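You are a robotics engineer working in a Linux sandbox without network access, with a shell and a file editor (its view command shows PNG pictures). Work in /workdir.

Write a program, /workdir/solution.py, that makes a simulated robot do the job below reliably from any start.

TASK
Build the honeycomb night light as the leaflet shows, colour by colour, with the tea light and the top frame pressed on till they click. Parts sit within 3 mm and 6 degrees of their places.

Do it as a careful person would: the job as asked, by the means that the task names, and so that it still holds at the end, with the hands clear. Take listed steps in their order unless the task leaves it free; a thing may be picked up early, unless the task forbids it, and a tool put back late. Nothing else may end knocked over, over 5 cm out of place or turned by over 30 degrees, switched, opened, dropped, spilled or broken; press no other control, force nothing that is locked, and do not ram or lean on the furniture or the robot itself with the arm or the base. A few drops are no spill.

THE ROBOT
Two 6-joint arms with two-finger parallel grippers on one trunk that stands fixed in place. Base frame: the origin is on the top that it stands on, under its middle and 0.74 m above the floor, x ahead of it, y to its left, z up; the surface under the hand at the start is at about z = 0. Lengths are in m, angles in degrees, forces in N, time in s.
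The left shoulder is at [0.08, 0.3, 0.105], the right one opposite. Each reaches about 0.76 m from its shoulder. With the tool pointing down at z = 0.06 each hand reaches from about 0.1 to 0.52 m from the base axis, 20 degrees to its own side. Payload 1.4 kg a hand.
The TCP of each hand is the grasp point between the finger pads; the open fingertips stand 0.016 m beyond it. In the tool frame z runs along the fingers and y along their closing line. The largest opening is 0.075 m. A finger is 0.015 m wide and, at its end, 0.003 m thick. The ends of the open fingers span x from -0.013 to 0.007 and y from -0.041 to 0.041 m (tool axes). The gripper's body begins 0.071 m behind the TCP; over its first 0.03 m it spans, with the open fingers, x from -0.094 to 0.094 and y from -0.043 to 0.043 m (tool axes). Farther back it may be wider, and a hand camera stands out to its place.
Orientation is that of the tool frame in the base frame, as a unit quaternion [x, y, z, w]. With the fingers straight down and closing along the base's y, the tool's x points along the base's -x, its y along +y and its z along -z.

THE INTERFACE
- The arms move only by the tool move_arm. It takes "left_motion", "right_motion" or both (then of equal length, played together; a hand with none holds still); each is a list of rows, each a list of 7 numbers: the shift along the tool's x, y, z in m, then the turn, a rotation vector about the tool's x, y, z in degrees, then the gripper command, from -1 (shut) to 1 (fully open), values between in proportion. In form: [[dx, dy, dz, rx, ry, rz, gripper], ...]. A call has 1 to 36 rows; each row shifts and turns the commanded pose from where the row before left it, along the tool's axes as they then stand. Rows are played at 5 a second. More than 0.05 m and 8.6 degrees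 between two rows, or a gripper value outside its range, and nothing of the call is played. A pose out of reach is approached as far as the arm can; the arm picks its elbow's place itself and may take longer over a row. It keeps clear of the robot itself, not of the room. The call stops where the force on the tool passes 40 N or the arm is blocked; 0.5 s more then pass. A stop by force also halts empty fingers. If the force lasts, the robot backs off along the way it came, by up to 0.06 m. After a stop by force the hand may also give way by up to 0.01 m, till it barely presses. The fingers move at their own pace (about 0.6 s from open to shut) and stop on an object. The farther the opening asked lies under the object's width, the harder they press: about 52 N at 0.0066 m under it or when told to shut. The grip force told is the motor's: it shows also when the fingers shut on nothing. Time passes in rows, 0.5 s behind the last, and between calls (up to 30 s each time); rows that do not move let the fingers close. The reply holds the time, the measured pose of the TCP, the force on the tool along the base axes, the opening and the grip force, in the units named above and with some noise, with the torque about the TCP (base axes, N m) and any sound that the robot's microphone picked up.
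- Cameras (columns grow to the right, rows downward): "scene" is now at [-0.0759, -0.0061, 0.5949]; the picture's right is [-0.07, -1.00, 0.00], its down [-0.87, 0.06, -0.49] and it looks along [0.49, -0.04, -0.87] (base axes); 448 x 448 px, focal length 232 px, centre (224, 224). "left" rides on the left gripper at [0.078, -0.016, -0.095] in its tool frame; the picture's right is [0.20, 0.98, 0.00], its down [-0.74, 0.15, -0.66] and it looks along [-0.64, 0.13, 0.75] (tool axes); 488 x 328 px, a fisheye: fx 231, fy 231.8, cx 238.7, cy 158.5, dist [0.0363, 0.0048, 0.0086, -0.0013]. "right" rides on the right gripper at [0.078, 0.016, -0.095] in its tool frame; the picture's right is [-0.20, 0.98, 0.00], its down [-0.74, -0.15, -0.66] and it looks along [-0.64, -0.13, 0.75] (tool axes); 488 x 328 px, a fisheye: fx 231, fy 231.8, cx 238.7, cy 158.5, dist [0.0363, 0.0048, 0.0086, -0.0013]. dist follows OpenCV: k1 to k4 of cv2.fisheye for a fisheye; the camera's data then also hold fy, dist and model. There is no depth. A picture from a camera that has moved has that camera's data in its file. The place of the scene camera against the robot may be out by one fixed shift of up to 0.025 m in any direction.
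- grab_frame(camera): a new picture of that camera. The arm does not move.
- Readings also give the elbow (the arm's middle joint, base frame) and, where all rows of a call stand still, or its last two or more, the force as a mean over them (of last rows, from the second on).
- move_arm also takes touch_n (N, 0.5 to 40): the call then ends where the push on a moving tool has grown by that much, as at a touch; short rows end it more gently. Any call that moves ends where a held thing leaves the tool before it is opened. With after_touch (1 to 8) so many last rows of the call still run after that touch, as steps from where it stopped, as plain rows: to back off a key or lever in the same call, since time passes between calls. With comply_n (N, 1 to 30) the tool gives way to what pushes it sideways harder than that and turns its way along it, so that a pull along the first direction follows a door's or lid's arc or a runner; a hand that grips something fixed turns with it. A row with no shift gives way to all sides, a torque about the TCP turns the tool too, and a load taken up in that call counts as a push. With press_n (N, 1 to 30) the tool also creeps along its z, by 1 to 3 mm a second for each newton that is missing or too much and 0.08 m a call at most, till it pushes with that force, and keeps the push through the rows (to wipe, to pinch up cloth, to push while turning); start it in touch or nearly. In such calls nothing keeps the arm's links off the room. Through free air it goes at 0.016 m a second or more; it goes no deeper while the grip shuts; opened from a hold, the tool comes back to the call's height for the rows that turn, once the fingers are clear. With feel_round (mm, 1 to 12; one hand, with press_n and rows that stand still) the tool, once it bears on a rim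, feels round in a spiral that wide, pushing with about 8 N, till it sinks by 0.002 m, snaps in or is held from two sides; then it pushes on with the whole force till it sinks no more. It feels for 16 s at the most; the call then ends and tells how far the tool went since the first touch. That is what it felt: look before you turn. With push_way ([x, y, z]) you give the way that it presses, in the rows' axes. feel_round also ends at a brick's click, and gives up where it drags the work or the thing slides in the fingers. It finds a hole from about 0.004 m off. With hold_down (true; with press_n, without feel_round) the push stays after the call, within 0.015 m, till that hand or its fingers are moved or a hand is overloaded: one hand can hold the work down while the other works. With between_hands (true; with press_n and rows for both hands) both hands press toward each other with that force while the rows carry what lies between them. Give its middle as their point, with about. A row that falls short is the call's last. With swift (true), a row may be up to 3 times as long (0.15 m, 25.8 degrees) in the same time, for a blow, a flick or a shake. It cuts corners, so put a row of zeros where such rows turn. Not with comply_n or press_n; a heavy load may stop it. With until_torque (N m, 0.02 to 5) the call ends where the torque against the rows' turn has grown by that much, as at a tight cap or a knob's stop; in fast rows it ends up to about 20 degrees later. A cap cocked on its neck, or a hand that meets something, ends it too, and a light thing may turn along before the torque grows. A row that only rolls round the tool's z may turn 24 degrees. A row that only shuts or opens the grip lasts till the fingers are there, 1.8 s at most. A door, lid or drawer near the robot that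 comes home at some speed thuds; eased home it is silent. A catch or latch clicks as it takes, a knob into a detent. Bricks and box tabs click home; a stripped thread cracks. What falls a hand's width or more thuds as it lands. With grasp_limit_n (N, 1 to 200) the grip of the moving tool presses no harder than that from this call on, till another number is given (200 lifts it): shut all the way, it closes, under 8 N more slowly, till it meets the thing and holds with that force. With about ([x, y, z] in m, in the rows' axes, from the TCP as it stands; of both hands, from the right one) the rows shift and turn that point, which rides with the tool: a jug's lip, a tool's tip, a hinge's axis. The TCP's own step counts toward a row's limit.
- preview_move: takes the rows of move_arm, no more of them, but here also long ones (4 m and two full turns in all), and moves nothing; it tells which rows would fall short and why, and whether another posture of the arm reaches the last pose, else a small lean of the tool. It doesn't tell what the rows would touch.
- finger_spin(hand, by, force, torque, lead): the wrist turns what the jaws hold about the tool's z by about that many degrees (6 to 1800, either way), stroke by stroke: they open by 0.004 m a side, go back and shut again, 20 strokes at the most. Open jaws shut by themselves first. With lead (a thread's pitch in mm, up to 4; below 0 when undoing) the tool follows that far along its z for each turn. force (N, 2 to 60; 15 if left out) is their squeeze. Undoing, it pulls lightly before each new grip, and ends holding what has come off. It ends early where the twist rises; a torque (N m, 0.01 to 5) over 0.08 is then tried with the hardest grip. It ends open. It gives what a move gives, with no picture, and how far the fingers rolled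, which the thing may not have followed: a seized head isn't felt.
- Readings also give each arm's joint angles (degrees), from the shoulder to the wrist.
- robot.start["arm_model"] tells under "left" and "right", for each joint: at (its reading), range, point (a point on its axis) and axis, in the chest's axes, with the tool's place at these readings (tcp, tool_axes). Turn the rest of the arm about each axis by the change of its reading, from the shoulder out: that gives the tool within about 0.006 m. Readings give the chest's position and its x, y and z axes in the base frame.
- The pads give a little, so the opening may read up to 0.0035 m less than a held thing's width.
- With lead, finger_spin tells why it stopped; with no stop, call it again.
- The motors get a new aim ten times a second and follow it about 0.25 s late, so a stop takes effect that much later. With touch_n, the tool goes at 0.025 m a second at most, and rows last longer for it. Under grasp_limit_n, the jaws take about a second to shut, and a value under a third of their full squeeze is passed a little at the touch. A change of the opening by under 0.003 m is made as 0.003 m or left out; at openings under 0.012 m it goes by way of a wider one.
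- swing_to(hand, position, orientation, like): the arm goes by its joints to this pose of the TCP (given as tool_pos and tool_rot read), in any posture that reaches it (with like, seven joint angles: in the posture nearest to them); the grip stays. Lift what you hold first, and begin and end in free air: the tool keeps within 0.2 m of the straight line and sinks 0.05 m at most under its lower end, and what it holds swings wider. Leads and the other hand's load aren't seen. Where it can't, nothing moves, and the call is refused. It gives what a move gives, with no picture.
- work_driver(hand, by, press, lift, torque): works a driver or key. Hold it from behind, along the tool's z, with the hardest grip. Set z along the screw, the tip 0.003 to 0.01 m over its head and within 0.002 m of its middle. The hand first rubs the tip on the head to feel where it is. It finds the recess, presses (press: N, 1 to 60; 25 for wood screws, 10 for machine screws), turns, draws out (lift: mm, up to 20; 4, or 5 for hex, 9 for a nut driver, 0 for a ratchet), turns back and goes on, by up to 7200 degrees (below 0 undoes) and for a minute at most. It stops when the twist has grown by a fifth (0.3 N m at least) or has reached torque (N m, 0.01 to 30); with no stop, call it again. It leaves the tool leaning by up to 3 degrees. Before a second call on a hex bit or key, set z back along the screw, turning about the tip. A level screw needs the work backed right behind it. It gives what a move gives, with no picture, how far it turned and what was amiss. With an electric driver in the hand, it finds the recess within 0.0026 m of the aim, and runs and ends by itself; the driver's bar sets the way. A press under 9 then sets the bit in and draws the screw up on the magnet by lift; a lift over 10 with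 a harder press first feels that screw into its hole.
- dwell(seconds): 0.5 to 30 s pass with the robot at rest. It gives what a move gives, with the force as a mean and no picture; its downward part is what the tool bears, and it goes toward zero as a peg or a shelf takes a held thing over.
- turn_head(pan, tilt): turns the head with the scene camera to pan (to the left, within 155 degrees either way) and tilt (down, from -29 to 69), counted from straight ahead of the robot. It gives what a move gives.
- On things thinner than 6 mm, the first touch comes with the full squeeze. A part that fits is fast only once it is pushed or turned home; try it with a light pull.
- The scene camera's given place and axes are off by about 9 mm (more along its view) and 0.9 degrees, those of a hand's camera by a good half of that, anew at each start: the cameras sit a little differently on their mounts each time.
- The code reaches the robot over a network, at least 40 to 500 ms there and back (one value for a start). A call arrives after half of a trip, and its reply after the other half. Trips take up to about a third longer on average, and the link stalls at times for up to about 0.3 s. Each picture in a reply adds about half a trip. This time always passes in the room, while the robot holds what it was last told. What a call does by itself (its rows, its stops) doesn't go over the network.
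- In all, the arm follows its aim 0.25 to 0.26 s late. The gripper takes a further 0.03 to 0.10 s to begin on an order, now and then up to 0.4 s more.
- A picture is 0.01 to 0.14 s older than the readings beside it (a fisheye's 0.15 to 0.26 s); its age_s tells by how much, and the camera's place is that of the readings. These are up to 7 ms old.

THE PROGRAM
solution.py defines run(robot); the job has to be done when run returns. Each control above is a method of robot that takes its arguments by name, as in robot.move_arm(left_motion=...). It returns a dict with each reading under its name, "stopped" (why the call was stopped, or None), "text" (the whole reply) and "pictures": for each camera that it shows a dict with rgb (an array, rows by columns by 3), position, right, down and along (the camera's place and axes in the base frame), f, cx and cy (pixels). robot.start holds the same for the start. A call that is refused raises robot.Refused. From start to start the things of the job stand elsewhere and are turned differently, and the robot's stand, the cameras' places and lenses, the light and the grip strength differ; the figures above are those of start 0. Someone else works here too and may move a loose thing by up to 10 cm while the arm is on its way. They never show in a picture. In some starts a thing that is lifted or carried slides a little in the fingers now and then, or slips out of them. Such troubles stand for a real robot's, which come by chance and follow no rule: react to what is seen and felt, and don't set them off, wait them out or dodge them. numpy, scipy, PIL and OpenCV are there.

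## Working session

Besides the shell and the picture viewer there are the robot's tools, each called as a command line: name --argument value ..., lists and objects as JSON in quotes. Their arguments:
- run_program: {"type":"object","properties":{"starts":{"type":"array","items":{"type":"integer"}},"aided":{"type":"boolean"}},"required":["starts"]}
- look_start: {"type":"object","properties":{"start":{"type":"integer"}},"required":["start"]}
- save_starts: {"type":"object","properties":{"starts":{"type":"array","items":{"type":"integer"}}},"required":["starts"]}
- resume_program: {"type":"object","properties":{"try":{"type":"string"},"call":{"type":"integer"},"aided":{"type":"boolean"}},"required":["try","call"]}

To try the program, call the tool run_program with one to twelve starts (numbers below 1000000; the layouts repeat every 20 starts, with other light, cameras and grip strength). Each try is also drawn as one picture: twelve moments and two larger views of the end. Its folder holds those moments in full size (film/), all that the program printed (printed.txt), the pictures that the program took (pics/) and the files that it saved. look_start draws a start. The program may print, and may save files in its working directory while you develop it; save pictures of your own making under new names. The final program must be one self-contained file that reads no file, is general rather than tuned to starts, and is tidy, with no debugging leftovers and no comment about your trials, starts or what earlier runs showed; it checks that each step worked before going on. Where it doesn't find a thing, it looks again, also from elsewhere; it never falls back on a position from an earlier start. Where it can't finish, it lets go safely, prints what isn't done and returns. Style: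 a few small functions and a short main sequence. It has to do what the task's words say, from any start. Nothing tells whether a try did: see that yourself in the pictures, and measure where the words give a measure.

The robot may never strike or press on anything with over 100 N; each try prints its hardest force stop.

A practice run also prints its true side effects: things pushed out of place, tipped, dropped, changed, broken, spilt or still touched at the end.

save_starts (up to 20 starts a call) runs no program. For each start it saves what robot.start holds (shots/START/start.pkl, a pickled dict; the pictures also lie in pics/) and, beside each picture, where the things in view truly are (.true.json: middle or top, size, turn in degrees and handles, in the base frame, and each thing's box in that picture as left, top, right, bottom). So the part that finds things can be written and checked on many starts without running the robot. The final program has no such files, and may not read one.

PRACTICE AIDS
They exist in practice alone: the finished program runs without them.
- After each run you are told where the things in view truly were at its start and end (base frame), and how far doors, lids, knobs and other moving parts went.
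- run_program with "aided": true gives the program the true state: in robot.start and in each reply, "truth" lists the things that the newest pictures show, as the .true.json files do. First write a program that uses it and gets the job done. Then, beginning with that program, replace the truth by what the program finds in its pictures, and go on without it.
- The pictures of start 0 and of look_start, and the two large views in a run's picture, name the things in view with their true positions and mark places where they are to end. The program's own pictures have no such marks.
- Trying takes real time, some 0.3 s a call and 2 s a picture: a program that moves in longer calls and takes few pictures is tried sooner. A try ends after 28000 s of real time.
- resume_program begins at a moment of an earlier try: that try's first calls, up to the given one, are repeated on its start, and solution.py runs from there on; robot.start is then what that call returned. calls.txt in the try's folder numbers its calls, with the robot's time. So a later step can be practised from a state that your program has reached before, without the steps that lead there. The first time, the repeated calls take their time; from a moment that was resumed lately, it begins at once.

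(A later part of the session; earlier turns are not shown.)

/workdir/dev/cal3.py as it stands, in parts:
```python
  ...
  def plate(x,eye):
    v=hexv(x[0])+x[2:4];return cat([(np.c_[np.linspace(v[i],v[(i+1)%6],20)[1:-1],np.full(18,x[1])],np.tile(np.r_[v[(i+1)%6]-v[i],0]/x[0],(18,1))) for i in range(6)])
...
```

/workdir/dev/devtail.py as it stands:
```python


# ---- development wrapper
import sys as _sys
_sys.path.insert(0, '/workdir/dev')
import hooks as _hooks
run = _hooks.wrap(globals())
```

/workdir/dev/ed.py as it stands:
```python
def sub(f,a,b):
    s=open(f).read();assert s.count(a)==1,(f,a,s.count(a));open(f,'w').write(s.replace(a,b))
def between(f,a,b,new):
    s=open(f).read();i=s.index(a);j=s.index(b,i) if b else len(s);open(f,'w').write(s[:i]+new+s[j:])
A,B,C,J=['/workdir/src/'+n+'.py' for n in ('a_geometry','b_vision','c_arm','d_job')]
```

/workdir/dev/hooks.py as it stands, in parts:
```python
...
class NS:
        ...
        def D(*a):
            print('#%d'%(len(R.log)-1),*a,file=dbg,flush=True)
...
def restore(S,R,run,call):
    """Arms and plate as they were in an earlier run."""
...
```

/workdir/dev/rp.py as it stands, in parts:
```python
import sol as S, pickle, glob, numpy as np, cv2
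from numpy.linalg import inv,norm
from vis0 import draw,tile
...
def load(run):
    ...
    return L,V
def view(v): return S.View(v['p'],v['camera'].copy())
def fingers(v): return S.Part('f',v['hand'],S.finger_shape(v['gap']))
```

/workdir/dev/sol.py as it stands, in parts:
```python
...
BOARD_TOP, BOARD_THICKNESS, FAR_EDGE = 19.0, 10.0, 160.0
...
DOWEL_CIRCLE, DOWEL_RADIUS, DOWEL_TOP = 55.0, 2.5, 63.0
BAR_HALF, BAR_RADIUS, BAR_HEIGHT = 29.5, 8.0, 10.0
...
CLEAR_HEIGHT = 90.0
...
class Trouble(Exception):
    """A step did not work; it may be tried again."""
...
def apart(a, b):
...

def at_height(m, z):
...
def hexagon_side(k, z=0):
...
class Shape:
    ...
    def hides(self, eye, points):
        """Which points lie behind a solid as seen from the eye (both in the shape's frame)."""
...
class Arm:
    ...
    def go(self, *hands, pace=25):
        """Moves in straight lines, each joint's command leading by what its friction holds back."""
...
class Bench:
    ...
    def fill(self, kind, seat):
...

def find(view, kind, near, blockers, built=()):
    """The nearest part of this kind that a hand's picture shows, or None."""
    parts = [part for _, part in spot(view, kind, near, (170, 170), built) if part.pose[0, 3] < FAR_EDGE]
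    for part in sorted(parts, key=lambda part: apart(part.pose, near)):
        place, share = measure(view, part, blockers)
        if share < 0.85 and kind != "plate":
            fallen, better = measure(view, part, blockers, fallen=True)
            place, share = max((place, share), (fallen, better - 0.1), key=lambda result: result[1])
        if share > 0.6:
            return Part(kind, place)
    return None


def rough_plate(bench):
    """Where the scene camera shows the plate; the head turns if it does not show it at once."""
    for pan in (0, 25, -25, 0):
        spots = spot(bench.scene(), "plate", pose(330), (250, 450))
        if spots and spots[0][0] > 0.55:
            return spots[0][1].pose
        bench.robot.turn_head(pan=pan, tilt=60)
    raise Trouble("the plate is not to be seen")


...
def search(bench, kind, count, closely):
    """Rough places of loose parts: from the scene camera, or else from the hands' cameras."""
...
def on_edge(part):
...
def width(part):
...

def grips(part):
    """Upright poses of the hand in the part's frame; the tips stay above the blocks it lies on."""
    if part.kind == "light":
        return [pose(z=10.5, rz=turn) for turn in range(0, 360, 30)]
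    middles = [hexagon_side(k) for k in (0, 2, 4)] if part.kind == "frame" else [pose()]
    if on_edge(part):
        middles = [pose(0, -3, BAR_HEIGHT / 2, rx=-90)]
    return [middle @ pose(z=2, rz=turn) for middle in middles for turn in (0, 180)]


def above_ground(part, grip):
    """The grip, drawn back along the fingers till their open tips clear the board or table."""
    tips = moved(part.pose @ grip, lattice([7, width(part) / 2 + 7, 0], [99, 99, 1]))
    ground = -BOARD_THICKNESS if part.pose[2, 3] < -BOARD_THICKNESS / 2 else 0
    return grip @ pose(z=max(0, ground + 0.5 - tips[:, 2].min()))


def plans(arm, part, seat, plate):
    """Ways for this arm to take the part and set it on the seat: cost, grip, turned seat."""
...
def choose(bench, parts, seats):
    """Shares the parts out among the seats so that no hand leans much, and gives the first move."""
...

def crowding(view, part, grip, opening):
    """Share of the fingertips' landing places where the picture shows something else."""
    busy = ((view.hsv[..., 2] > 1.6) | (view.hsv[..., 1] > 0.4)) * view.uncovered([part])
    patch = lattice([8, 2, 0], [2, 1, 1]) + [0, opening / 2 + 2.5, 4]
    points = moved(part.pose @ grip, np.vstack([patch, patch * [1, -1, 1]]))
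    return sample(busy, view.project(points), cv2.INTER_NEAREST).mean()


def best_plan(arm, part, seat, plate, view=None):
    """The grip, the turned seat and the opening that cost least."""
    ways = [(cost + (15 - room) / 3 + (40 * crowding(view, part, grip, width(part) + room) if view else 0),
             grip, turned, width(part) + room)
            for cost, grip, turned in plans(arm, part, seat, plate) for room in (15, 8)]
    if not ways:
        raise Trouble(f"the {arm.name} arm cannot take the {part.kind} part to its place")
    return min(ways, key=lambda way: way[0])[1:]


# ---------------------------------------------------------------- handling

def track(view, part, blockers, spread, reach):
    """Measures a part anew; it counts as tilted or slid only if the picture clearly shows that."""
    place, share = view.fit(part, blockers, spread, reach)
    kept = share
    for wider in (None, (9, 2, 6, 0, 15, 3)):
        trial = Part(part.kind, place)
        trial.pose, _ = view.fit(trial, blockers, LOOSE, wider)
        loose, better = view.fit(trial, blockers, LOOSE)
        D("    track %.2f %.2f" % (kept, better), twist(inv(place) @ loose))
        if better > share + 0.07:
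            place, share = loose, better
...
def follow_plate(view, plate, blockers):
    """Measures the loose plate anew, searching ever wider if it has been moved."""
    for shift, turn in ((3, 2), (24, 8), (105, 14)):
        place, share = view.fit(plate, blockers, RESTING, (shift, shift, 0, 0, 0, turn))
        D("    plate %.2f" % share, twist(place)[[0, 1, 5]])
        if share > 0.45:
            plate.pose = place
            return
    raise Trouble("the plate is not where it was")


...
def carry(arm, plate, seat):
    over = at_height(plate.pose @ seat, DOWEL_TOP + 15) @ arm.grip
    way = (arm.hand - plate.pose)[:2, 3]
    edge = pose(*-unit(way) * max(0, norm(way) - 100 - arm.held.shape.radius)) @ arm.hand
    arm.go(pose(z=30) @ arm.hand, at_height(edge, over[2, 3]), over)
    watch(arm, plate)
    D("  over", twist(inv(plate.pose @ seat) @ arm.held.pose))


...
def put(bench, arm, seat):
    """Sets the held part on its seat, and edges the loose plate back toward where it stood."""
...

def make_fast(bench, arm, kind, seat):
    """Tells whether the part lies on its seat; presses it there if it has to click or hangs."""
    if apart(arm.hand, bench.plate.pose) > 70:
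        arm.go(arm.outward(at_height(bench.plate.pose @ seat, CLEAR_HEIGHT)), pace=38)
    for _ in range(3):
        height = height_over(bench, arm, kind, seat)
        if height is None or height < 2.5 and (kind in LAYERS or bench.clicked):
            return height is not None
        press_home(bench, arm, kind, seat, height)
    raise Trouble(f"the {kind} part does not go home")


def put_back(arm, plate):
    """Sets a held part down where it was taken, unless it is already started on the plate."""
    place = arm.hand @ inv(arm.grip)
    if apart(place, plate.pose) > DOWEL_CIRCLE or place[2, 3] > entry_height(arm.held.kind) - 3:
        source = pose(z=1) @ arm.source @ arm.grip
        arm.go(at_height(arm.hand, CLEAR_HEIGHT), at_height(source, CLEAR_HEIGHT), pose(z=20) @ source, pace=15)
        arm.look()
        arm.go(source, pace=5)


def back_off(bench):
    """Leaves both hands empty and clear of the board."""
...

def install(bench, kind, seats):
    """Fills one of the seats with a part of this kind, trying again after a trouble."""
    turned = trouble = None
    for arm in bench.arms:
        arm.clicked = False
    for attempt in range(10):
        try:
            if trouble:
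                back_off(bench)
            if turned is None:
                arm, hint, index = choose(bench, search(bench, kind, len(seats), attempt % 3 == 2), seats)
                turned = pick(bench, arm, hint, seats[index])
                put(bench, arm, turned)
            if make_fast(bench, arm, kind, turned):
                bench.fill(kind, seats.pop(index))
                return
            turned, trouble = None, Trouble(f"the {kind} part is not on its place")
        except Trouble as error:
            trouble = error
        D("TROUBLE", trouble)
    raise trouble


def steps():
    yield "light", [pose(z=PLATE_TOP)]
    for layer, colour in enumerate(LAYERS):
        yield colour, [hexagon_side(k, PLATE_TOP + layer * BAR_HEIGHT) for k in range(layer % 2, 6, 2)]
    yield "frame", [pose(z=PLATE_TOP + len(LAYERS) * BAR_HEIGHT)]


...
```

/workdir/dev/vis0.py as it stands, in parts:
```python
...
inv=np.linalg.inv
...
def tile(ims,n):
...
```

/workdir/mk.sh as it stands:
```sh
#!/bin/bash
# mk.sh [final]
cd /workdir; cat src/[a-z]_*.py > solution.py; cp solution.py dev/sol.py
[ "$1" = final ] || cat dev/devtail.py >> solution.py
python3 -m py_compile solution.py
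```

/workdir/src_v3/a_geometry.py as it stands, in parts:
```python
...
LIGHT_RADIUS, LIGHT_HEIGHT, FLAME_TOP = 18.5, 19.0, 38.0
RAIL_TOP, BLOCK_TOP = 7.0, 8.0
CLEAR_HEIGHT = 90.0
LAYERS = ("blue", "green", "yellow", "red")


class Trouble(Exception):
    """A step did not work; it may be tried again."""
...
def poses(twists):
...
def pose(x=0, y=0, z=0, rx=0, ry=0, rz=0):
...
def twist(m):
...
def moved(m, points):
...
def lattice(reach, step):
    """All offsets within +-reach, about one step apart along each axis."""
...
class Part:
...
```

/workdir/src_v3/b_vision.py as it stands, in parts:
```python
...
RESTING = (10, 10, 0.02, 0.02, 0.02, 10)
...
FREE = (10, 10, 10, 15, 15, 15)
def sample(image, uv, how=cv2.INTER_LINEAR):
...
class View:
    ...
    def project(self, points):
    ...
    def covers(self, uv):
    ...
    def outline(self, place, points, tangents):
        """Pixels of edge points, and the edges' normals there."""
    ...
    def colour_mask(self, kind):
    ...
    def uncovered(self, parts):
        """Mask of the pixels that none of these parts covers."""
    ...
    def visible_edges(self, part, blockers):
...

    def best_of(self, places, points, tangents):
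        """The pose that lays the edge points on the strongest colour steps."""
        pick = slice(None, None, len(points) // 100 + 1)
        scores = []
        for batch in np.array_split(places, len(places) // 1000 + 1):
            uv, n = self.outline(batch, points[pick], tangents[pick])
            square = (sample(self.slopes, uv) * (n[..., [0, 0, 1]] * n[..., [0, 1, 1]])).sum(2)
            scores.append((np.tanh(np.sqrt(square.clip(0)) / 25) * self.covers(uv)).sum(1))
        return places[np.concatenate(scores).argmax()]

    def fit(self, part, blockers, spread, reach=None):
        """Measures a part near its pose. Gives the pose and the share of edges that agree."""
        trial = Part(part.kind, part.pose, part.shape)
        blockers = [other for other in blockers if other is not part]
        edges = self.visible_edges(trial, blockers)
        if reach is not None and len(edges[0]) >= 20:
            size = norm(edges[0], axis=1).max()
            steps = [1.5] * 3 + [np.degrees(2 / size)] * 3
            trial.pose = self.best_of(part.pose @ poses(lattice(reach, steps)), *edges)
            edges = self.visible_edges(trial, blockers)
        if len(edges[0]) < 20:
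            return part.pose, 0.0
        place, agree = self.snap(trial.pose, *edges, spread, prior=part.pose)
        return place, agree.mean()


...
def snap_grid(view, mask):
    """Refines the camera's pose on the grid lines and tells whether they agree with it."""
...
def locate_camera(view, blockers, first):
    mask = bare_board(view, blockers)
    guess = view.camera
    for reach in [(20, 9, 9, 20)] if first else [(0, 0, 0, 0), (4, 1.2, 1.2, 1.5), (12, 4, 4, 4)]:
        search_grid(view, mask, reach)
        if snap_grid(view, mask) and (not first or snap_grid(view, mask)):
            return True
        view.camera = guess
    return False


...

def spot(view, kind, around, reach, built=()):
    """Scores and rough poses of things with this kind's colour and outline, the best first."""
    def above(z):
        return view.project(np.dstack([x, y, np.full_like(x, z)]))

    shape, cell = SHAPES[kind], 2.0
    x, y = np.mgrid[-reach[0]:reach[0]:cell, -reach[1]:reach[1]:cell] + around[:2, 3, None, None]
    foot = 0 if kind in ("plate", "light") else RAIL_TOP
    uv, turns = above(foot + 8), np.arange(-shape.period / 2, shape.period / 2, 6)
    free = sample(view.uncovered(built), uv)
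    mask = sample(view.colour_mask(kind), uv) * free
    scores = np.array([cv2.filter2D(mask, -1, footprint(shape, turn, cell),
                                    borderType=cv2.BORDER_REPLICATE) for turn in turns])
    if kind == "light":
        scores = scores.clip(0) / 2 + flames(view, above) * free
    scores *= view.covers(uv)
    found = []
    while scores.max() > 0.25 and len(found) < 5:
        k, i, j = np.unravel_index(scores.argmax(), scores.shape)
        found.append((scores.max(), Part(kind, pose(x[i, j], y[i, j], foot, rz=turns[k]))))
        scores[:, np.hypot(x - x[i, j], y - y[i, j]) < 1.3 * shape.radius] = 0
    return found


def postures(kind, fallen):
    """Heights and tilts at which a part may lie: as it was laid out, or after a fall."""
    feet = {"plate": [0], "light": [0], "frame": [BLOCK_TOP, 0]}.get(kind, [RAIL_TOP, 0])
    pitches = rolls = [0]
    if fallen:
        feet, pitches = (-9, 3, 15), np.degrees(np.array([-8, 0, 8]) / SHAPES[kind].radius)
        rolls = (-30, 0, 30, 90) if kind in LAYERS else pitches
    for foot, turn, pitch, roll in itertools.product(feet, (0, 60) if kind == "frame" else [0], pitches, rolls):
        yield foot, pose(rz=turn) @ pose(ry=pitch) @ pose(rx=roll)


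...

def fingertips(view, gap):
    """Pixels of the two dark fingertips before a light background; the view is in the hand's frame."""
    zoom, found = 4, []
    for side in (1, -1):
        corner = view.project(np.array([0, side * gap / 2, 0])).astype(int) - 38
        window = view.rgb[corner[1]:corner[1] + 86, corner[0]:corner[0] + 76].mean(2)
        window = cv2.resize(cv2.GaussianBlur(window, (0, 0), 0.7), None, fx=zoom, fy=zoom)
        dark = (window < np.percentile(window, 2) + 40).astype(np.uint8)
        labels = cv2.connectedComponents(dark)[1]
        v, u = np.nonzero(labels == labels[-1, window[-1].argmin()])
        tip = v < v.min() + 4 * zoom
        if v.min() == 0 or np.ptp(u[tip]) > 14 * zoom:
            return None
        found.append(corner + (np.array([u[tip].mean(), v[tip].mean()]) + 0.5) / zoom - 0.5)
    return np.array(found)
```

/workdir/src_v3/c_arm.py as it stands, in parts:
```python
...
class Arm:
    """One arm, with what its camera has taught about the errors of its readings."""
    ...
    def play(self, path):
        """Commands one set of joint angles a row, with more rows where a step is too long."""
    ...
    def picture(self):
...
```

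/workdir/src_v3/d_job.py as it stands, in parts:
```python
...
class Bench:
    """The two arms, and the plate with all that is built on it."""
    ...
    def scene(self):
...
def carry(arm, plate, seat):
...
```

```bash
cd /workdir && PYTHONPATH=dev python3 - <<'E'
from ed import *
between(B,'    def best_of(','    def fit(','''    def contrast(self, places, points, tangents):
        """How strong the colour steps are on which each of these poses lays the edge points."""
        pick = slice(None, None, len(points) // 100 + 1)
        scores = []
        for batch in np.array_split(places, len(places) // 1000 + 1):
            uv, n = self.outline(batch, points[pick], tangents[pick])
            square = (sample(self.slopes, uv) * (n[..., [0, 0, 1]] * n[..., [0, 1, 1]])).sum(2)
            scores.append((np.tanh(np.sqrt(square.clip(0)) / 25) * self.covers(uv)).mean(1))
        return np.concatenate(scores)

''')
sub(B,'''            trial.pose = self.best_of(part.pose @ poses(lattice(reach, steps)), *edges)
''','''            places = part.pose @ poses(lattice(reach, steps))
            trial.pose = places[self.contrast(places, *edges).argmax()]
''')
sub(B,'''[(0, 0, 0, 0), (4, 1.2, 1.2, 1.5), (12, 4, 4, 4)]''','''[(4, 1.2, 1.2, 1.5), (12, 4, 4, 4)]''')
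sub(B,'''snap_grid(view, mask) and (not first or snap_grid(view, mask))''','''snap_grid(view, mask) and snap_grid(view, mask)''')
sub(B,'def spot(view, kind, around, reach, built=()):','def spot(view, kind, around, reach, built=(), lift=0):')
sub(B,'''    foot = 0 if kind in ("plate", "light") else RAIL_TOP
''','''    foot = FOOT[kind] + lift
''')
sub(A,'''RAIL_TOP, BLOCK_TOP = 7.0, 8.0
''','')
sub(A,'''LAYERS = ("blue", "green", "yellow", "red")
''','''LAYERS = ("blue", "green", "yellow", "red")
# How high the parts are laid out: the bars and the frame lie on small blocks.
FOOT = dict.fromkeys(LAYERS, 7.0) | {"frame": 8.0, "plate": 0.0, "light": 0.0}
''')
between(B,'def postures(','def fingertips(','''def best_fit(view, kind, places, blockers, spread, reach=None):
    """Fits a part from each of these poses. Gives the fit that explains most of the picture."""
    results = []
    for place in places:
        trial = Part(kind, view.fit(Part(kind, place), blockers, spread, reach)[0])
        trial.pose, share = view.fit(trial, blockers, spread)
        pixels = view.project(moved(trial.pose, view.visible_edges(trial, blockers)[0]))
        results.append((share ** 2 * len(np.unique(pixels // 3, axis=0)), trial.pose, share))
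    D("measure", kind, twist(max(results, key=lambda r: r[0])[1]), sorted((int(r[0]), int(100 * r[2])) for r in results)[::-1][:8])
    return max(results, key=lambda result: result[0])[1:]


def toward_eye(view, places, rises):
    """The poses shifted along their lines of sight till they have risen that much."""
    sight = view.camera[:3, 3] - places[:, :3, 3]
    return poses(np.c_[sight * (rises / sight[:, 2])[:, None], 0 * sight]) @ places


def measure_level(view, part, blockers):
    """Measures a roughly known part that lies on its blocks or flat on the board."""
    turns = (0, 60) if part.kind == "frame" else [0]
    feet, turns = np.array(list(itertools.product({FOOT[part.kind], 0}, turns))).T
    places = toward_eye(view, part.pose @ [pose(rz=turn) for turn in turns], feet - part.pose[2, 3])
    return best_fit(view, part.kind, places, blockers, RESTING, (9, 9, 0, 0, 0, min(8, part.shape.period - 1)))


def measure_fallen(view, part, blockers, guesses=30, brood=50):
    """Measures a part that may lie any way: random poses are bred toward its colour and edges."""
    random = np.random.default_rng(0)
    rims = random.permutation(part.shape.edges[part.shape.edges[:, 6] != 0])[:80]
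    points, tangents, half = rims[:, :3], rims[:, 3:6], pose(z=rims[:, 2].max() / 2)
    inner = points + 1.5 * np.cross([0, 0, 1], tangents) + np.outer(rims[:, 6], [0, 0, 0.15])
    mask = np.maximum(view.colour_mask(part.kind), 0.7 * (1 - view.uncovered(blockers[:1])))
    places = np.tile(part.pose, (guesses, 1, 1))
    for k, scale in enumerate([3, *np.geomspace(1, 0.08, 30)]):
        changes = poses(random.normal(size=(guesses * brood, 6)) * scale * [3, 3, 3, 12, 12, 12])
        changes[::brood] = pose()
        trials = np.repeat(places, brood, 0) @ half @ changes @ inv(half)
        trials = toward_eye(view, trials, 3 * changes[:, 2, 3]).reshape(guesses, brood, 4, 4)
        flat = trials.reshape(-1, 4, 4)
        uv = view.project(moved(flat, inner))
        inside = sample(cv2.GaussianBlur(mask, (0, 0), 6 * scale), uv).mean(1)
        scores = inside ** 3 * norm(uv.std(1), axis=1) * (10 * scale + view.contrast(flat, points, tangents))
        places = trials[np.arange(guesses), scores.reshape(guesses, brood).argmax(1) if k else 1]
    return best_fit(view, part.kind, places, blockers, FREE)


''')
E
./mk.sh; grep -l "look.*" runs/014_*/dbg.txt >/dev/null; grep -H "TROUBLE" runs/014_*/dbg.txt | cut -c1-120 | head -12
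cat > dev/t13.py <<'E'
from rp import *
import sys,time
S.D=print
L,V=load(sys.argv[1])
for c in map(int,sys.argv[3].split(',')):
    v=V[c];w=view(v);t=time.time()
    for kind in sys.argv[2].split(','):
        print('--',c,kind,v['hand'][:3,3],[(np.round(1000*np.array(t['centre'])).tolist(),t['yaw'],t['tilt']) for t in L[c][2].get('truth',[]) if kind in t['name'] and (t['tilt']>2 or t['centre'][2]>.04)])
        for lift in (0,25,50):
          for sc,part in S.spot(w,kind,v['hand'],(170,170),(),lift)[:1]:
            print('  spot %.2f'%sc,S.twist(part.pose))
            t=time.time();p,sh=S.measure_fallen(w,part,[fingers(v)]);print('     centre',(p@[0,0,5,1])[:3],'%.1fs'%(time.time()-t))
E
cd dev; python3 t13.py 015_start39 frame 443;  python3 t13.py 015_start39 red 357; python3 t13.py 015_start37 frame 412
```

```text
runs/014_start17/dbg.txt:#147 TROUBLE the blue part is not on its place
runs/014_start17/dbg.txt:#239 TROUBLE the left arm stopped: out of reach
runs/014_start17/dbg.txt:#247 TROUBLE the blue part is not on its place
runs/014_start17/dbg.txt:#266 TROUBLE the plate is not where it was
runs/014_start17/dbg.txt:#272 TROUBLE the blue part is not on its place
runs/014_start17/dbg.txt:#278 TROUBLE the blue part is not where it was seen
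runs/014_start17/dbg.txt:#287 TROUBLE the blue part is not where it was seen
runs/014_start17/dbg.txt:#293 TROUBLE the blue part is not where it was seen
runs/014_start17/dbg.txt:#299 TROUBLE the blue part is not where it was seen
runs/014_start17/dbg.txt:#308 TROUBLE the blue part is not where it was seen
runs/014_start17/dbg.txt:#314 TROUBLE the blue part is not where it was seen
runs/014_start2/dbg.txt:#110 TROUBLE the grip missed the blue part
-- 443 frame [-18.56  16.27  80.50] [([364.0, -43.0, 78.0], -93.0, 22)]
  spot 0.40 [ 33.44 -19.73   8.00   0.00   0.00 -12.00]
measure frame [  1.09 -20.88  54.07  16.40  14.98  -0.53] [(214, 88), (214, 88), (214, 88), (214, 88), (214, 88), (214, 88), (214, 88), (214, 88)]
     centre [  2.36 -22.28  58.70] 2.5s
  spot 0.43 [ 13.44 -23.73  33.00   0.00   0.00  -6.00]
measure frame [  1.09 -20.88  54.07  16.40  14.98  -0.53] [(214, 88), (214, 88), (214, 88), (214, 88), (214, 88), (214, 88), (214, 88), (214, 88)]
     centre [  2.36 -22.28  58.69] 2.5s
  spot 0.31 [  5.44 -27.73  58.00   0.00   0.00 -12.00]
measure frame [  1.09 -20.88  54.07  16.40  14.98  -0.53] [(214, 88), (214, 88), (214, 88), (214, 88), (214, 88), (214, 88), (107, 61), (48, 40)]
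     centre [  2.36 -22.28  58.70] 2.5s
-- 357 red [ 46.24   7.99  88.51] [([384.0, -9.0, 62.0], -31.0, 0)]
  spot 0.85 [ 34.24   7.99   7.00   0.00   0.00 -30.00]
measure red [ 32.28   9.00  18.35 -77.52  28.13 -18.32] [(41, 85), (37, 80), (31, 72), (26, 78), (15, 48), (15, 42), (14, 46), (10, 38)]
     centre [ 34.84  13.24  19.05] 1.9s
  spot 0.84 [ -55.76 -122.01   32.00    0.00    0.00    6.00]
measure red [ -57.45 -159.11    3.23   -1.34   -1.61    1.42] [(58, 100), (58, 100), (58, 100), (56, 100), (35, 100), (34, 100), (34, 100), (33, 100)]
     centre [ -57.59 -158.99    8.23] 1.8s
  spot 0.67 [-61.76 -92.01  57.00   0.00   0.00   0.00]
measure red [ -57.46 -158.92    3.38   -1.30   -1.62    1.45] [(58, 100), (30, 81), (30, 78), (29, 98), (29, 77), (29, 77), (29, 77), (27, 73)]
     centre [ -57.60 -158.81    8.38] 1.9s
-- 412 frame [  -6.19 -173.28  100.50] [([334.0, -201.0, 31.0], -87.0, 7)]
  spot 0.79 [  -6.19 -171.28    8.00    0.00    0.00  -54.00]
measure frame [  -2.83 -173.34    6.58    5.68    3.31    5.47] [(149, 88), (149, 88), (149, 88), (149, 88), (149, 88), (149, 88), (149, 88), (149, 88)]
     centre [  -2.52 -173.82   11.54] 2.3s
  spot 0.34 [ -14.19 -175.28   33.00    0.00    0.00  -54.00]
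measure frame [  -2.83 -173.34    6.57    5.68    3.31    5.47] [(150, 88), (149, 88), (149, 88), (149, 88), (149, 88), (149, 88), (149, 88), (149, 88)]
     centre [  -2.52 -173.82   11.54] 2.4s
```

```bash
cd /workdir && PYTHONPATH=dev python3 - <<'E'
from ed import *
between(J,'def find(','def rough_plate(','''def find(view, kind, near, blockers, built=()):
    """The nearest part of this kind that a hand's picture shows, or None."""
    for lift in (0, 45):
        parts = [part for _, part in spot(view, kind, near, (170, 170), built, lift)]
        for part in sorted(parts, key=lambda part: apart(part.pose, near)):
            place, share = measure_level(view, part, blockers)
            if share < 0.85 and kind != "plate":
                fallen, better = measure_fallen(view, part, blockers)
                place, share = max((place, share), (fallen, better - 0.1), key=lambda result: result[1])
            if share > 0.6 and place[0, 3] < FAR_EDGE and -2 * BOARD_THICKNESS < place[2, 3] < DOWEL_TOP + 10:
                return Part(kind, place)
    return None


''')
between(J,'def grips(','def above_ground(','''def carrying_height(kind):
    """The frame is carried higher, as its far side sinks if it slides in the fingers."""
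    return DOWEL_TOP + (45 if kind == "frame" else 15)


def grips(part):
    """Upright poses of the hand in the part's frame; the tips keep clear of the blocks it lies on."""
    if part.kind == "light":
        return [pose(z=10.5, rz=turn) for turn in range(0, 360, 30)]
    if part.kind == "frame":
        on_blocks = part.pose[2, 2] > 0.9995 and abs(part.pose[2, 3] - FOOT["frame"]) < 1
        middles = [hexagon_side(k, -3 if on_blocks else 2) for k in (0, 2, 4)]
    else:
        middles = [pose(0, -1, BAR_HEIGHT / 2, rx=-90) if on_edge(part) else pose(z=2)]
    return [middle @ pose(rz=turn) for middle in middles for turn in (0, 180)]


''')
between(J,'def crowding(','# ---------------------------------------------------------------- handling','''def crowding(view, part, grip, opening):
    """Share of the fingertips' landing places where the picture shows something else."""
    busy = ((view.hsv[..., 2] > 1.6) | (view.hsv[..., 1] > 0.4)) * view.uncovered([part])
    patch = lattice([8, 2, 0], [2, 1, 1]) + [0, opening / 2 + 2.5, 4]
    points = moved(part.pose @ grip, np.vstack([patch, patch * [1, -1, 1]]))
    return sample(busy, view.project(points), cv2.INTER_NEAREST).mean()


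def blocked(plate, hand, opening):
    """Share of the span of the open fingertips that the plate, with all on it, keeps them from."""
    hand = inv(plate.pose) @ hand
    span = lattice([8, opening / 2 + 4, 0], [2, 2, 1])
    return plate.shape.hides(moved(hand, [0, 0, 1000])[0], moved(hand, span)).mean()


def best_plan(arm, part, seat, plate, view=None):
    """The grip, the turned seat and the opening that cost least."""
    ways = []
    for (cost, grip, turned), room in itertools.product(plans(arm, part, seat, plate), (15, 8)):
        opening = width(part) + room
        if view:
            cost += 40 * crowding(view, part, grip, opening) + 500 * blocked(plate, part.pose @ grip, opening)
        if cost < 150:
            ways.append((cost + (15 - room) / 3, grip, turned, opening))
    if not ways:
        raise Trouble(f"the {arm.name} arm cannot take the {part.kind} part to its place")
    return min(ways, key=lambda way: way[0])[1:]


''')
sub(J,'(105, 14)','(105, 30)')
sub(J,'at_height(plate.pose @ seat, DOWEL_TOP + 15) @ arm.grip','at_height(plate.pose @ seat, carrying_height(arm.held.kind)) @ arm.grip')
sub(J,'''        source = pose(z=1) @ arm.source @ arm.grip
        arm.go(at_height(arm.hand, CLEAR_HEIGHT), at_height(source, CLEAR_HEIGHT), pose(z=20) @ source, pace=15)
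''','''        source, height = pose(z=1) @ arm.source @ arm.grip, carrying_height(arm.held.kind) + 10
        arm.go(at_height(arm.hand, height), at_height(source, height), pose(z=25) @ source, pace=15)
''')
between(J,'def install(','def steps(','''def install(bench, kind, seats):
    """Fills one of the seats with a part of this kind, trying again after a trouble."""
    tried = trouble = None
    for arm in bench.arms:
        arm.clicked = False
    for attempt in range(10):
        try:
            if trouble:
                back_off(bench)
            if not (tried and make_fast(bench, kind, *tried)):
                arm, hint, choice = choose(bench, search(bench, kind, len(seats), attempt % 3 == 2), seats)
                tried, index = (arm, pick(bench, arm, hint, seats[choice])), choice
                put(bench, *tried)
                if not make_fast(bench, kind, *tried):
                    raise Trouble(f"the {kind} part is not on its place")
            bench.fill(kind, seats.pop(index))
            return
        except Trouble as error:
            trouble = error
            D("TROUBLE", trouble)
    raise trouble


''')
sub(J,'def make_fast(bench, arm, kind, seat):','def make_fast(bench, kind, arm, seat):')
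E
cat > mk.sh <<'E'
#!/bin/bash
# mk.sh [final]
cd /workdir; cat src/[a-z]_*.py > dev/sol.py
if [ "$1" = final ]; then grep -vE '^\s*D\(' dev/sol.py > solution.py; else cat dev/sol.py dev/devtail.py > solution.py; fi
python3 -m py_compile solution.py
E
./mk.sh; python3 dev/undef.py; grep -n "RAIL_TOP\|BLOCK_TOP" src/*.py; python3 --version; cd dev; python3 t13.py 014_start17 blue 278,287 | cut -c1-200
```

```text
unused local gap in finger_shape
unused local z in finger_shape
unused local thickness in finger_shape
unused local .0 in genexpr
unused local across in crossings
unused local along in crossings
unused local .0 in genexpr
unused local mask in spot
unused local .0 in genexpr
unused local .0 in genexpr
unused local .0 in genexpr
unused local on_blocks in grips
unused local .0 in genexpr
unused local .0 in genexpr
unused local seats in choose
unused local part in choose
unused local seat in choose
unused local .0 in genexpr
unused local .0 in genexpr
unused {'run'}
long lines []
Python 3.13.15
-- 278 blue [-55.53 144.38  74.18] [([321.0, 116.0, 27.0], -6.0, 148), ([330.0, -199.0, 27.0], -20.0, 32)]
  spot 0.94 [-63.53 150.38   7.00   0.00   0.00   0.00]
measure blue [-59.90 147.90   1.97 -31.22  -0.51  -2.56] [(70, 91), (69, 90), (35, 92), (32, 74), (32, 73), (30, 76), (30, 74), (30, 72)]
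     centre [-59.89 150.50   6.24] 2.1s
  spot 0.70 [-81.53 146.38  32.00   0.00   0.00   0.00]
measure blue [-34.99 155.65 -76.43 -82.71  -8.16 -12.95] [(36, 88), (35, 76), (34, 85), (32, 81), (32, 74), (30, 76), (30, 73), (30, 73)]
     centre [-34.80 160.61 -75.81] 2.1s
  spot 0.47 [-101.53  142.38   57.00    0.00    0.00    0.00]
measure blue [-59.89 147.91   1.94 -31.22  -0.53  -2.57] [(70, 91), (69, 90), (50, 76), (31, 74), (30, 73), (30, 72), (29, 76), (28, 73)]
     centre [-59.87 150.50   6.21] 2.1s
-- 287 blue [ -33.05 -164.08   64.77] [([321.0, 116.0, 27.0], -6.0, 148), ([330.0, -199.0, 27.0], -20.0, 32)]
  spot 0.92 [ -35.05 -162.08    7.00    0.00    0.00  -18.00]
measure blue [ -60.01 -146.36   59.92   74.63   53.11  -83.54] [(33, 76), (28, 72), (24, 56), (23, 54), (23, 54), (21, 63), (21, 51), (21, 49)]
     centre [ -61.39 -151.11   60.67] 1.9s
  spot 0.64 [ -51.05 -156.08   32.00    0.00    0.00  -18.00]
measure blue [ -29.21 -161.74    2.35   30.87   -5.06  -15.76] [(78, 94), (26, 57), (25, 56), (24, 66), (23, 69), (23, 54), (22, 66), (20, 49)]
     centre [ -29.98 -164.21    6.63] 2.1s
  spot 0.45 [-69.05 -64.08  57.00   0.00   0.00   0.00]
measure blue [ -59.58 -128.97  164.61   54.68  -76.87   62.70] [(12, 59), (10, 70), (6, 59), (4, 44), (2, 35), (2, 30), (2, 26), (1, 30)]
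     centre [ -60.83 -133.81  164.77] 1.9s
```

```bash
cd /workdir && PYTHONPATH=dev python3 - <<'E'
from ed import *
between(B,'def measure_fallen(','def fingertips(','''def measure_fallen(view, part, blockers, guesses=40, brood=50):
    """Measures a part that may lie any way: random poses are bred toward its colour and edges."""
    random = np.random.default_rng(0)
    rims = random.permutation(part.shape.edges[part.shape.edges[:, 6] != 0])[:80]
    points, tangents, middle = rims[:, :3], rims[:, 3:6], pose(z=rims[:, 2].max() / 2)
    inner = points + 1.5 * np.cross([0, 0, 1], tangents) + np.outer(rims[:, 6], [0, 0, 0.15])
    spread = np.r_[3, 3, 3, (20, 4, 4) if part.kind in LAYERS else (12, 12, 12)]
    mask = np.maximum(view.colour_mask(part.kind), 0.7 * (1 - view.uncovered(blockers[:1])))

    def varied(places, scale):
        changes = poses(random.normal(size=(len(places), 6)) * spread * scale)
        return toward_eye(view, places @ middle @ changes @ inv(middle), 3 * changes[:, 2, 3])

    places = varied(np.tile(part.pose, (guesses, 1, 1)), 3)
    for scale in np.geomspace(0.8, 0.08, 30):
        trials = varied(np.repeat(places, brood, 0), scale)
        trials[::brood] = places
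        uv = view.project(moved(trials, inner))
        area = np.linalg.svd(uv - uv.mean(1, keepdims=True), compute_uv=False).prod(1)
        scores = sample(cv2.GaussianBlur(mask, (0, 0), 4 * scale), uv).mean(1) ** 3 * np.sqrt(area)
        scores *= (5 * scale + view.contrast(trials, points, tangents)) * (abs(trials[:, 2, 3] - 30) < 45)
        places = trials[brood * np.arange(guesses) + scores.reshape(guesses, brood).argmax(1)]
    return best_fit(view, part.kind, places, blockers, FREE)


''')
E
./mk.sh; cd dev; sed -i 's/for lift in (0,25,50)/for lift in (0,45)/' t13.py;  (python3 t13.py 014_start17 blue 278,287,293,299; python3 t13.py 015_start39 frame 443;  python3 t13.py 015_start39 red 357,359; python3 t13.py 015_start37 frame 412) | grep -v "centre" | cut -c1-170
```

```text
-- 278 blue [-55.53 144.38  74.18] [([321.0, 116.0, 27.0], -6.0, 148), ([330.0, -199.0, 27.0], -20.0, 32)]
  spot 0.94 [-63.53 150.38   7.00   0.00   0.00   0.00]
measure blue [-59.90 147.89   1.98 -31.28  -0.56  -2.60] [(69, 90), (69, 90), (69, 90), (69, 90), (69, 90), (56, 81), (35, 63), (34, 63)]
  spot 0.52 [-97.53 142.38  52.00   0.00   0.00   0.00]
measure blue [-59.89 147.91   1.94 -31.23  -0.55  -2.58] [(70, 91), (69, 90), (38, 74), (33, 63), (33, 62), (32, 79), (30, 75), (30, 72)]
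-- 287 blue [ -33.05 -164.08   64.77] [([321.0, 116.0, 27.0], -6.0, 148), ([330.0, -199.0, 27.0], -20.0, 32)]
  spot 0.92 [ -35.05 -162.08    7.00    0.00    0.00  -18.00]
measure blue [ -28.89 -161.99    1.65   29.65   -5.37  -15.49] [(86, 98), (78, 94), (78, 94), (78, 94), (78, 94), (78, 94), (34, 85), (33, 62)]
  spot 0.48 [-67.05 -62.08  52.00   0.00   0.00   0.00]
measure blue [-64.63 -55.32  42.48 -52.85  10.40   8.78] [(5, 50), (5, 44), (4, 42), (4, 38), (3, 45), (3, 34), (3, 30), (3, 26)]
-- 293 blue [-58.20 143.84  67.30] [([321.0, 116.0, 27.0], -6.0, 148), ([330.0, -199.0, 27.0], -20.0, 32)]
  spot 0.96 [-64.20 149.84   7.00   0.00   0.00   0.00]
measure blue [-59.98 147.88   2.17 -31.16  -0.67  -2.78] [(74, 93), (74, 93), (74, 93), (74, 93), (74, 93), (74, 93), (74, 93), (35, 63)]
  spot 0.50 [-80.20  11.84  52.00   0.00   0.00  24.00]
measure blue [-45.28 -38.38  16.83 176.18  33.89   0.78] [(51, 81), (51, 81), (51, 81), (51, 81), (36, 68), (35, 69), (34, 83), (34, 71)]
-- 299 blue [-57.92 145.47  67.28] [([321.0, 116.0, 27.0], -6.0, 148), ([330.0, -199.0, 27.0], -20.0, 32)]
  spot 0.96 [-63.92 149.47   7.00   0.00   0.00   0.00]
measure blue [-59.59 147.89   1.73 -31.26  -0.45  -2.69] [(76, 93), (76, 93), (76, 93), (76, 93), (76, 93), (76, 93), (75, 93), (75, 93)]
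  spot 0.51 [-81.92  11.47  52.00   0.00   0.00  24.00]
measure blue [-45.16 -38.48   6.90  -0.71   0.01  21.15] [(48, 82), (48, 82), (47, 81), (38, 88), (37, 72), (36, 83), (35, 85), (34, 66)]
-- 443 frame [-18.56  16.27  80.50] [([364.0, -43.0, 78.0], -93.0, 22)]
  spot 0.40 [ 33.44 -19.73   8.00   0.00   0.00 -12.00]
measure frame [  1.11 -20.89  54.05  16.40  14.97  -0.54] [(216, 88), (214, 88), (214, 88), (214, 88), (214, 88), (214, 88), (214, 88), (214, 88)]
  spot 0.29 [  9.44 -27.73  53.00   0.00   0.00  -6.00]
measure frame [  1.09 -20.88  54.07  16.40  14.98  -0.53] [(214, 88), (214, 88), (214, 88), (214, 88), (214, 88), (214, 88), (214, 88), (214, 88)]
-- 357 red [ 46.24   7.99  88.51] [([384.0, -9.0, 62.0], -31.0, 0)]
  spot 0.85 [ 34.24   7.99   7.00   0.00   0.00 -30.00]
measure red [ 20.47  12.81  52.11 172.46 -46.27  -6.64] [(24, 70), (23, 69), (23, 57), (19, 54), (19, 53), (19, 53), (19, 52), (18, 52)]
  spot 0.70 [-59.76 -98.01  52.00   0.00   0.00   0.00]
measure red [ -57.46 -158.99    3.33   -1.30   -1.59    1.40] [(58, 100), (58, 100), (56, 100), (56, 100), (56, 100), (56, 100), (56, 100), (56, 100)]
-- 359 red [ 31.80  12.88  56.76] [([384.0, -9.0, 62.0], -31.0, 0)]
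  spot 0.84 [ 33.80   4.88   7.00   0.00   0.00 -30.00]
measure red [ 22.55  11.84  37.76  -0.77   0.11 -30.60] [(46, 77), (42, 75), (26, 67), (24, 62), (24, 57), (22, 66), (22, 51), (19, 61)]
  spot 0.68 [-58.20 -87.12  52.00   0.00   0.00   6.00]
measure red [ -58.23 -156.90    5.70   -0.99    0.99   -1.84] [(78, 99), (78, 99), (78, 99), (78, 99), (78, 99), (78, 99), (40, 70), (40, 70)]
-- 412 frame [  -6.19 -173.28  100.50] [([334.0, -201.0, 31.0], -87.0, 7)]
  spot 0.79 [  -6.19 -171.28    8.00    0.00    0.00  -54.00]
measure frame [  -2.83 -173.34    6.57    5.68    3.31    5.47] [(149, 88), (149, 88), (149, 88), (149, 88), (149, 88), (149, 88), (149, 88), (149, 88)]
```

```bash
cd /workdir && PYTHONPATH=dev python3 - <<'E'
from ed import *
sub(B,'''    return best_fit(view, part.kind, places, blockers, FREE)
''','''    place, share = best_fit(view, part.kind, places, blockers, FREE)
    if part.kind in LAYERS:
        alike = place @ middle @ [pose(), pose(rx=180), pose(ry=180), pose(rz=180)] @ inv(middle)
        place = alike[(alike[:, 2, 1] + alike[:, 2, 2]).argmax()]
    return place, share
''')
H='/workdir/dev/hooks.py'
sub(H,'''        t=time.time()
        try:''','''        if os.path.exists('/workdir/dev/slip.json'):
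            import json
            cfg=json.load(open('/workdir/dev/slip.json'));rng=np.random.default_rng(int.from_bytes(os.urandom(4),'little'));carry=S.carry;play=S.Arm.play;st=dict(at=None,n=0)
            def cr(arm,plate,seat):
                p,lo,hi=cfg.get('bar' if arm.held.kind in S.LAYERS else arm.held.kind,(0,0,0))
                st['at']=rng.uniform(lo,hi) if rng.random()<p and st['n']<cfg['most'] else None
                return carry(arm,plate,seat)
            def pl(a,path):
                if st['at'] is None: return play(a,path)
                k=max(1,min(len(path)-2,int(st['at']*len(path))));st['at']=None;st['n']+=1
                play(a,path[:k]);D('SLIP',a.held.kind,S.twist(a.hand@np.linalg.inv(a.grip)))
                a.opening=a.gap+6;play(a,path[k:k+1]);a.opening=0;play(a,path[k+1:k+2]*2)
                raise S.Trouble('simulated slip')
            S.carry=cr;S.Arm.play=pl
        t=time.time()
        try:''')
E
cat > dev/exp_resume.py <<'E'
import glob,pickle,numpy as np,hooks
def run(S,R,D):
    for run in sorted(glob.glob('/workdir/runs/015_*')):
        L=pickle.load(open(run+'/log.pkl','rb'))
        c=[i for i,(n,k,r) in enumerate(L) if abs(r.get('clock',-9)-R.start['clock'])<1 and n=='swing_to' and np.allclose(r['right_tool_pos']+r['left_tool_pos'],R.start['right_tool_pos']+R.start['left_tool_pos'],atol=6e-4)]
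        if c: break
    D('resumed',run,c)
    arms,plate=hooks.restore(S,R,run.split('/')[-1],c[0])
    b=S.Bench.__new__(S.Bench);b.robot=R;b.arms=arms;b.plate=plate;b.home=plate.pose;b.filled=[]
    b.from_base=np.linalg.inv(arms[1].board@S.pose(*arms[1].errors[:6])@arms[1].cell)
    todo=list(S.steps())
    for kind,seats in todo[:-1]:
        for s in seats: b.fill(kind,s)
    view=b.scene();sp=S.spot(view,'frame',S.pose(),(200,480))[0][1]
    b.from_base=S.pose(*((plate.pose@S.pose(0,-288))-sp.pose)[:2,3])@b.from_base
    try: S.install(b,*todo[-1])
    except S.Trouble as t: print('Stopped',t)
    S.back_off(b)
E
cp dev/exp_resume.py dev/exp.py; echo '{"frame":[1,0.55,1.0],"most":3}' > dev/slip.json; ./mk.sh; grep -H "scene frame" runs/015_*/dbg.txt | cut -c1-60; grep -n "^ *37[3-7]\b" runs/015_start20/calls.txt | cut -c1-100
```

```text
runs/015_start20/dbg.txt:#376 scene frame [(0.92, [-10.0, -3
runs/015_start22/dbg.txt:#378 scene frame [(0.91, [0.0, -302
runs/015_start23/dbg.txt:#396 scene frame [(0.87, [-18.0, -3
runs/015_start24/dbg.txt:#395 scene frame [(0.93, [6.0, -282
runs/015_start25/dbg.txt:#386 scene frame [(0.94, [-4.0, -30
runs/015_start27/dbg.txt:#385 scene frame [(0.88, [20.0, -29
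runs/015_start31/dbg.txt:#364 scene frame [(0.93, [-14.0, -2
runs/015_start32/dbg.txt:#373 scene frame [(0.92, [-14.0, -3
runs/015_start34/dbg.txt:#377 scene frame [(0.89, [0.0, -330
runs/015_start37/dbg.txt:#391 scene frame [(0.9, [-2.0, -306
runs/015_start37/dbg.txt:#410 scene frame [(0.79, [-6.0, -17
runs/015_start38/dbg.txt:#387 scene frame [(0.91, [-24.0, -3
runs/015_start39/dbg.txt:#432 scene frame [(0.9, [-2.0, -314
373:373 670.2 s grab_frame
374:374 677.2 s move_arm
375:375 678.2 s swing_to
376:376 678.4 s grab_frame
377:377 682.4 s move_arm
```

resume_program --try "015_start20" --call 375 --aided true

```text
start 20: the program ran to its end; ended at 788 s after 55 calls; force stops 0; side effects: none; picture: runs/016_start20/film.png
truly, at the start (base frame, m): dowelled hexagon plate middle [0.304, -0.029, 0.051], turned -87.0 degrees; blue drilled bar middle [0.238, 0.143, 0.031], turned 3.0 degrees; blue drilled bar middle [0.362, -0.152, 0.031], turned 3.0 degrees; blue drilled bar middle [0.343, 0.248, 0.031], turned 3.0 degrees; green drilled bar middle [0.35, 0.098, 0.031], turned 3.0 degrees; green drilled bar middle [0.236, 0.193, 0.031], turned 3.0 degrees; green drilled bar middle [0.254, -0.207, 0.031], turned 3.0 degrees; yellow drilled bar middle [0.234, 0.243, 0.031], turned 3.0 degrees; yellow drilled bar middle [0.364, -0.202, 0.031], turned 3.0 degrees; yellow drilled bar middle [0.348, 0.148, 0.031], turned 3.0 degrees; red drilled bar middle [0.252, -0.157, 0.031], turned 3.0 degrees; red drilled bar middle [0.346, 0.198, 0.031], turned 3.0 degrees; red drilled bar middle [0.24, 0.093, 0.031], turned 3.0 degrees; battery tea light middle [0.269, 0.304, 0.038], turned -87.0 degrees; hexagon top frame middle [0.317, -0.317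, 0.032], turned -87.0 degrees; black craft board middle [0.304, -0.029, 0.014], turned -87.0 degrees
truly, at the end (base frame, m): dowelled hexagon plate middle [0.303, -0.029, 0.051], turned -89.0 degrees; blue drilled bar middle [0.351, -0.028, 0.032], turned -89.0 degrees; blue drilled bar middle [0.278, 0.012, 0.032], turned 31.0 degrees; blue drilled bar middle [0.28, -0.071, 0.032], turned -29.0 degrees; green drilled bar middle [0.255, -0.03, 0.042], turned -88.0 degrees; green drilled bar middle [0.326, 0.013, 0.042], turned -29.0 degrees; green drilled bar middle [0.328, -0.069, 0.042], turned 31.0 degrees; yellow drilled bar middle [0.35, -0.028, 0.052], turned -89.0 degrees; yellow drilled bar middle [0.278, 0.012, 0.052], turned 31.0 degrees; yellow drilled bar middle [0.28, -0.071, 0.052], turned -28.0 degrees; red drilled bar middle [0.328, -0.069, 0.062], turned 31.0 degrees; red drilled bar middle [0.326, 0.013, 0.062], turned -29.0 degrees; red drilled bar middle [0.255, -0.03, 0.062], turned -88.0 degrees; battery tea light middle [0.303, -0.029, 0.046], turned -149.0 degrees; hexagon top frame middle [0.303, -0.029, 0.073], turned -89.0 degrees
```

```bash
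cd /workdir; grep -v "track\|steer\|  plate" runs/016_start20/dbg.txt | cut -c1-170
```

```text
#0 resumed /workdir/runs/015_start20 [375]
#2 scene frame [(0.92, [-10.0, -298.0])]
#2 costs [[0.0]] 0 0
#4 measure frame [  -0.07 -298.03    8.00   -0.00    0.00   -0.03] [(183, 81), (56, 49), (22, 31), (15, 24)]
#4 measure frame [  -0.06 -298.02    8.01   -0.18   -0.03 -120.11] [(185, 81), (185, 81), (185, 81), (185, 81), (185, 81), (79, 56), (49, 44), (46, 41)]
#4 plan right lean 7 31.0 heading 30 30
#12   closed gap 15.2 [ 0.35  0.90  0.39  1.43 -0.06  0.12]
#13 SLIP frame [ -0.97  -8.10 105.69   1.47  -1.12  -1.49]
#15 TROUBLE simulated slip
#21   seated 0.84 [-0.02  0.04  1.87  0.04 -0.08 -0.09] [-0.29 -0.28  0.24]
#45 TEXT 767.8 ['heard: snap']
#45    press True 16 [-0.6, -1.7, 10.4] [ 1.13 -1.13 -2.72]
#50   seated 0.77 [-0.05  0.03  0.64  0.08 -0.00  0.05] [-0.02 -0.77  0.25]
#55 end real 190s cpu 9s
```

```bash
cd /workdir && echo '{"frame":[1,0.62,0.8],"most":1}' > dev/slip.json
```

```text
(no output)
```

resume_program --try "015_start20" --call 375 --aided true

```text
start 20: the program ran to its end; ended at 860 s after 90 calls; force stops 0; side effects: none; picture: runs/017_start20/film.png
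truly, at the start (base frame, m): dowelled hexagon plate middle [0.304, -0.029, 0.051], turned -87.0 degrees; blue drilled bar middle [0.238, 0.143, 0.031], turned 3.0 degrees; blue drilled bar middle [0.362, -0.152, 0.031], turned 3.0 degrees; blue drilled bar middle [0.343, 0.248, 0.031], turned 3.0 degrees; green drilled bar middle [0.35, 0.098, 0.031], turned 3.0 degrees; green drilled bar middle [0.236, 0.193, 0.031], turned 3.0 degrees; green drilled bar middle [0.254, -0.207, 0.031], turned 3.0 degrees; yellow drilled bar middle [0.234, 0.243, 0.031], turned 3.0 degrees; yellow drilled bar middle [0.364, -0.202, 0.031], turned 3.0 degrees; yellow drilled bar middle [0.348, 0.148, 0.031], turned 3.0 degrees; red drilled bar middle [0.252, -0.157, 0.031], turned 3.0 degrees; red drilled bar middle [0.346, 0.198, 0.031], turned 3.0 degrees; red drilled bar middle [0.24, 0.093, 0.031], turned 3.0 degrees; battery tea light middle [0.269, 0.304, 0.038], turned -87.0 degrees; hexagon top frame middle [0.317, -0.317, 0.032], turned -87.0 degrees; black craft board middle [0.304, -0.029, 0.014], turned -87.0 degrees
truly, at the end (base frame, m): dowelled hexagon plate middle [0.303, -0.029, 0.051], turned -89.0 degrees; blue drilled bar middle [0.351, -0.028, 0.032], turned -89.0 degrees; blue drilled bar middle [0.279, 0.012, 0.032], turned 31.0 degrees; blue drilled bar middle [0.28, -0.071, 0.032], turned -29.0 degrees; green drilled bar middle [0.255, -0.03, 0.042], turned -89.0 degrees; green drilled bar middle [0.326, 0.012, 0.042], turned -29.0 degrees; green drilled bar middle [0.327, -0.07, 0.042], turned 31.0 degrees; yellow drilled bar middle [0.35, -0.028, 0.052], turned -89.0 degrees; yellow drilled bar middle [0.278, 0.012, 0.052], turned 31.0 degrees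; yellow drilled bar middle [0.28, -0.071, 0.052], turned -29.0 degrees; red drilled bar middle [0.328, -0.07, 0.062], turned 31.0 degrees; red drilled bar middle [0.326, 0.012, 0.062], turned -29.0 degrees; red drilled bar middle [0.256, -0.03, 0.062], turned -89.0 degrees; battery tea light middle [0.303, -0.029, 0.046], turned -149.0 degrees; hexagon top frame middle [0.303, -0.029, 0.073], turned -89.0 degrees
```

resume_program --try "015_start20" --call 375 --aided true

```text
start 20: the program ran to its end; ended at 859 s after 86 calls; force stops 0; side effects: none; picture: runs/018_start20/film.png
truly, at the start (base frame, m): dowelled hexagon plate middle [0.304, -0.029, 0.051], turned -87.0 degrees; blue drilled bar middle [0.238, 0.143, 0.031], turned 3.0 degrees; blue drilled bar middle [0.362, -0.152, 0.031], turned 3.0 degrees; blue drilled bar middle [0.343, 0.248, 0.031], turned 3.0 degrees; green drilled bar middle [0.35, 0.098, 0.031], turned 3.0 degrees; green drilled bar middle [0.236, 0.193, 0.031], turned 3.0 degrees; green drilled bar middle [0.254, -0.207, 0.031], turned 3.0 degrees; yellow drilled bar middle [0.234, 0.243, 0.031], turned 3.0 degrees; yellow drilled bar middle [0.364, -0.202, 0.031], turned 3.0 degrees; yellow drilled bar middle [0.348, 0.148, 0.031], turned 3.0 degrees; red drilled bar middle [0.252, -0.157, 0.031], turned 3.0 degrees; red drilled bar middle [0.346, 0.198, 0.031], turned 3.0 degrees; red drilled bar middle [0.24, 0.093, 0.031], turned 3.0 degrees; battery tea light middle [0.269, 0.304, 0.038], turned -87.0 degrees; hexagon top frame middle [0.317, -0.317, 0.032], turned -87.0 degrees; black craft board middle [0.304, -0.029, 0.014], turned -87.0 degrees
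truly, at the end (base frame, m): dowelled hexagon plate middle [0.303, -0.029, 0.051], turned -89.0 degrees; blue drilled bar middle [0.351, -0.028, 0.032], turned -89.0 degrees; blue drilled bar middle [0.278, 0.012, 0.032], turned 31.0 degrees; blue drilled bar middle [0.28, -0.071, 0.032], turned -29.0 degrees; green drilled bar middle [0.255, -0.03, 0.042], turned -88.0 degrees; green drilled bar middle [0.326, 0.013, 0.042], turned -29.0 degrees; green drilled bar middle [0.328, -0.069, 0.042], turned 31.0 degrees; yellow drilled bar middle [0.35, -0.028, 0.052], turned -89.0 degrees; yellow drilled bar middle [0.278, 0.012, 0.052], turned 31.0 degrees; yellow drilled bar middle [0.28, -0.071, 0.052], turned -28.0 degrees; red drilled bar middle [0.328, -0.069, 0.062], turned 31.0 degrees; red drilled bar middle [0.326, 0.013, 0.062], turned -29.0 degrees; red drilled bar middle [0.256, -0.03, 0.062], turned -88.0 degrees; battery tea light middle [0.303, -0.029, 0.046], turned -149.0 degrees; hexagon top frame middle [0.303, -0.029, 0.073], turned -89.0 degrees
```

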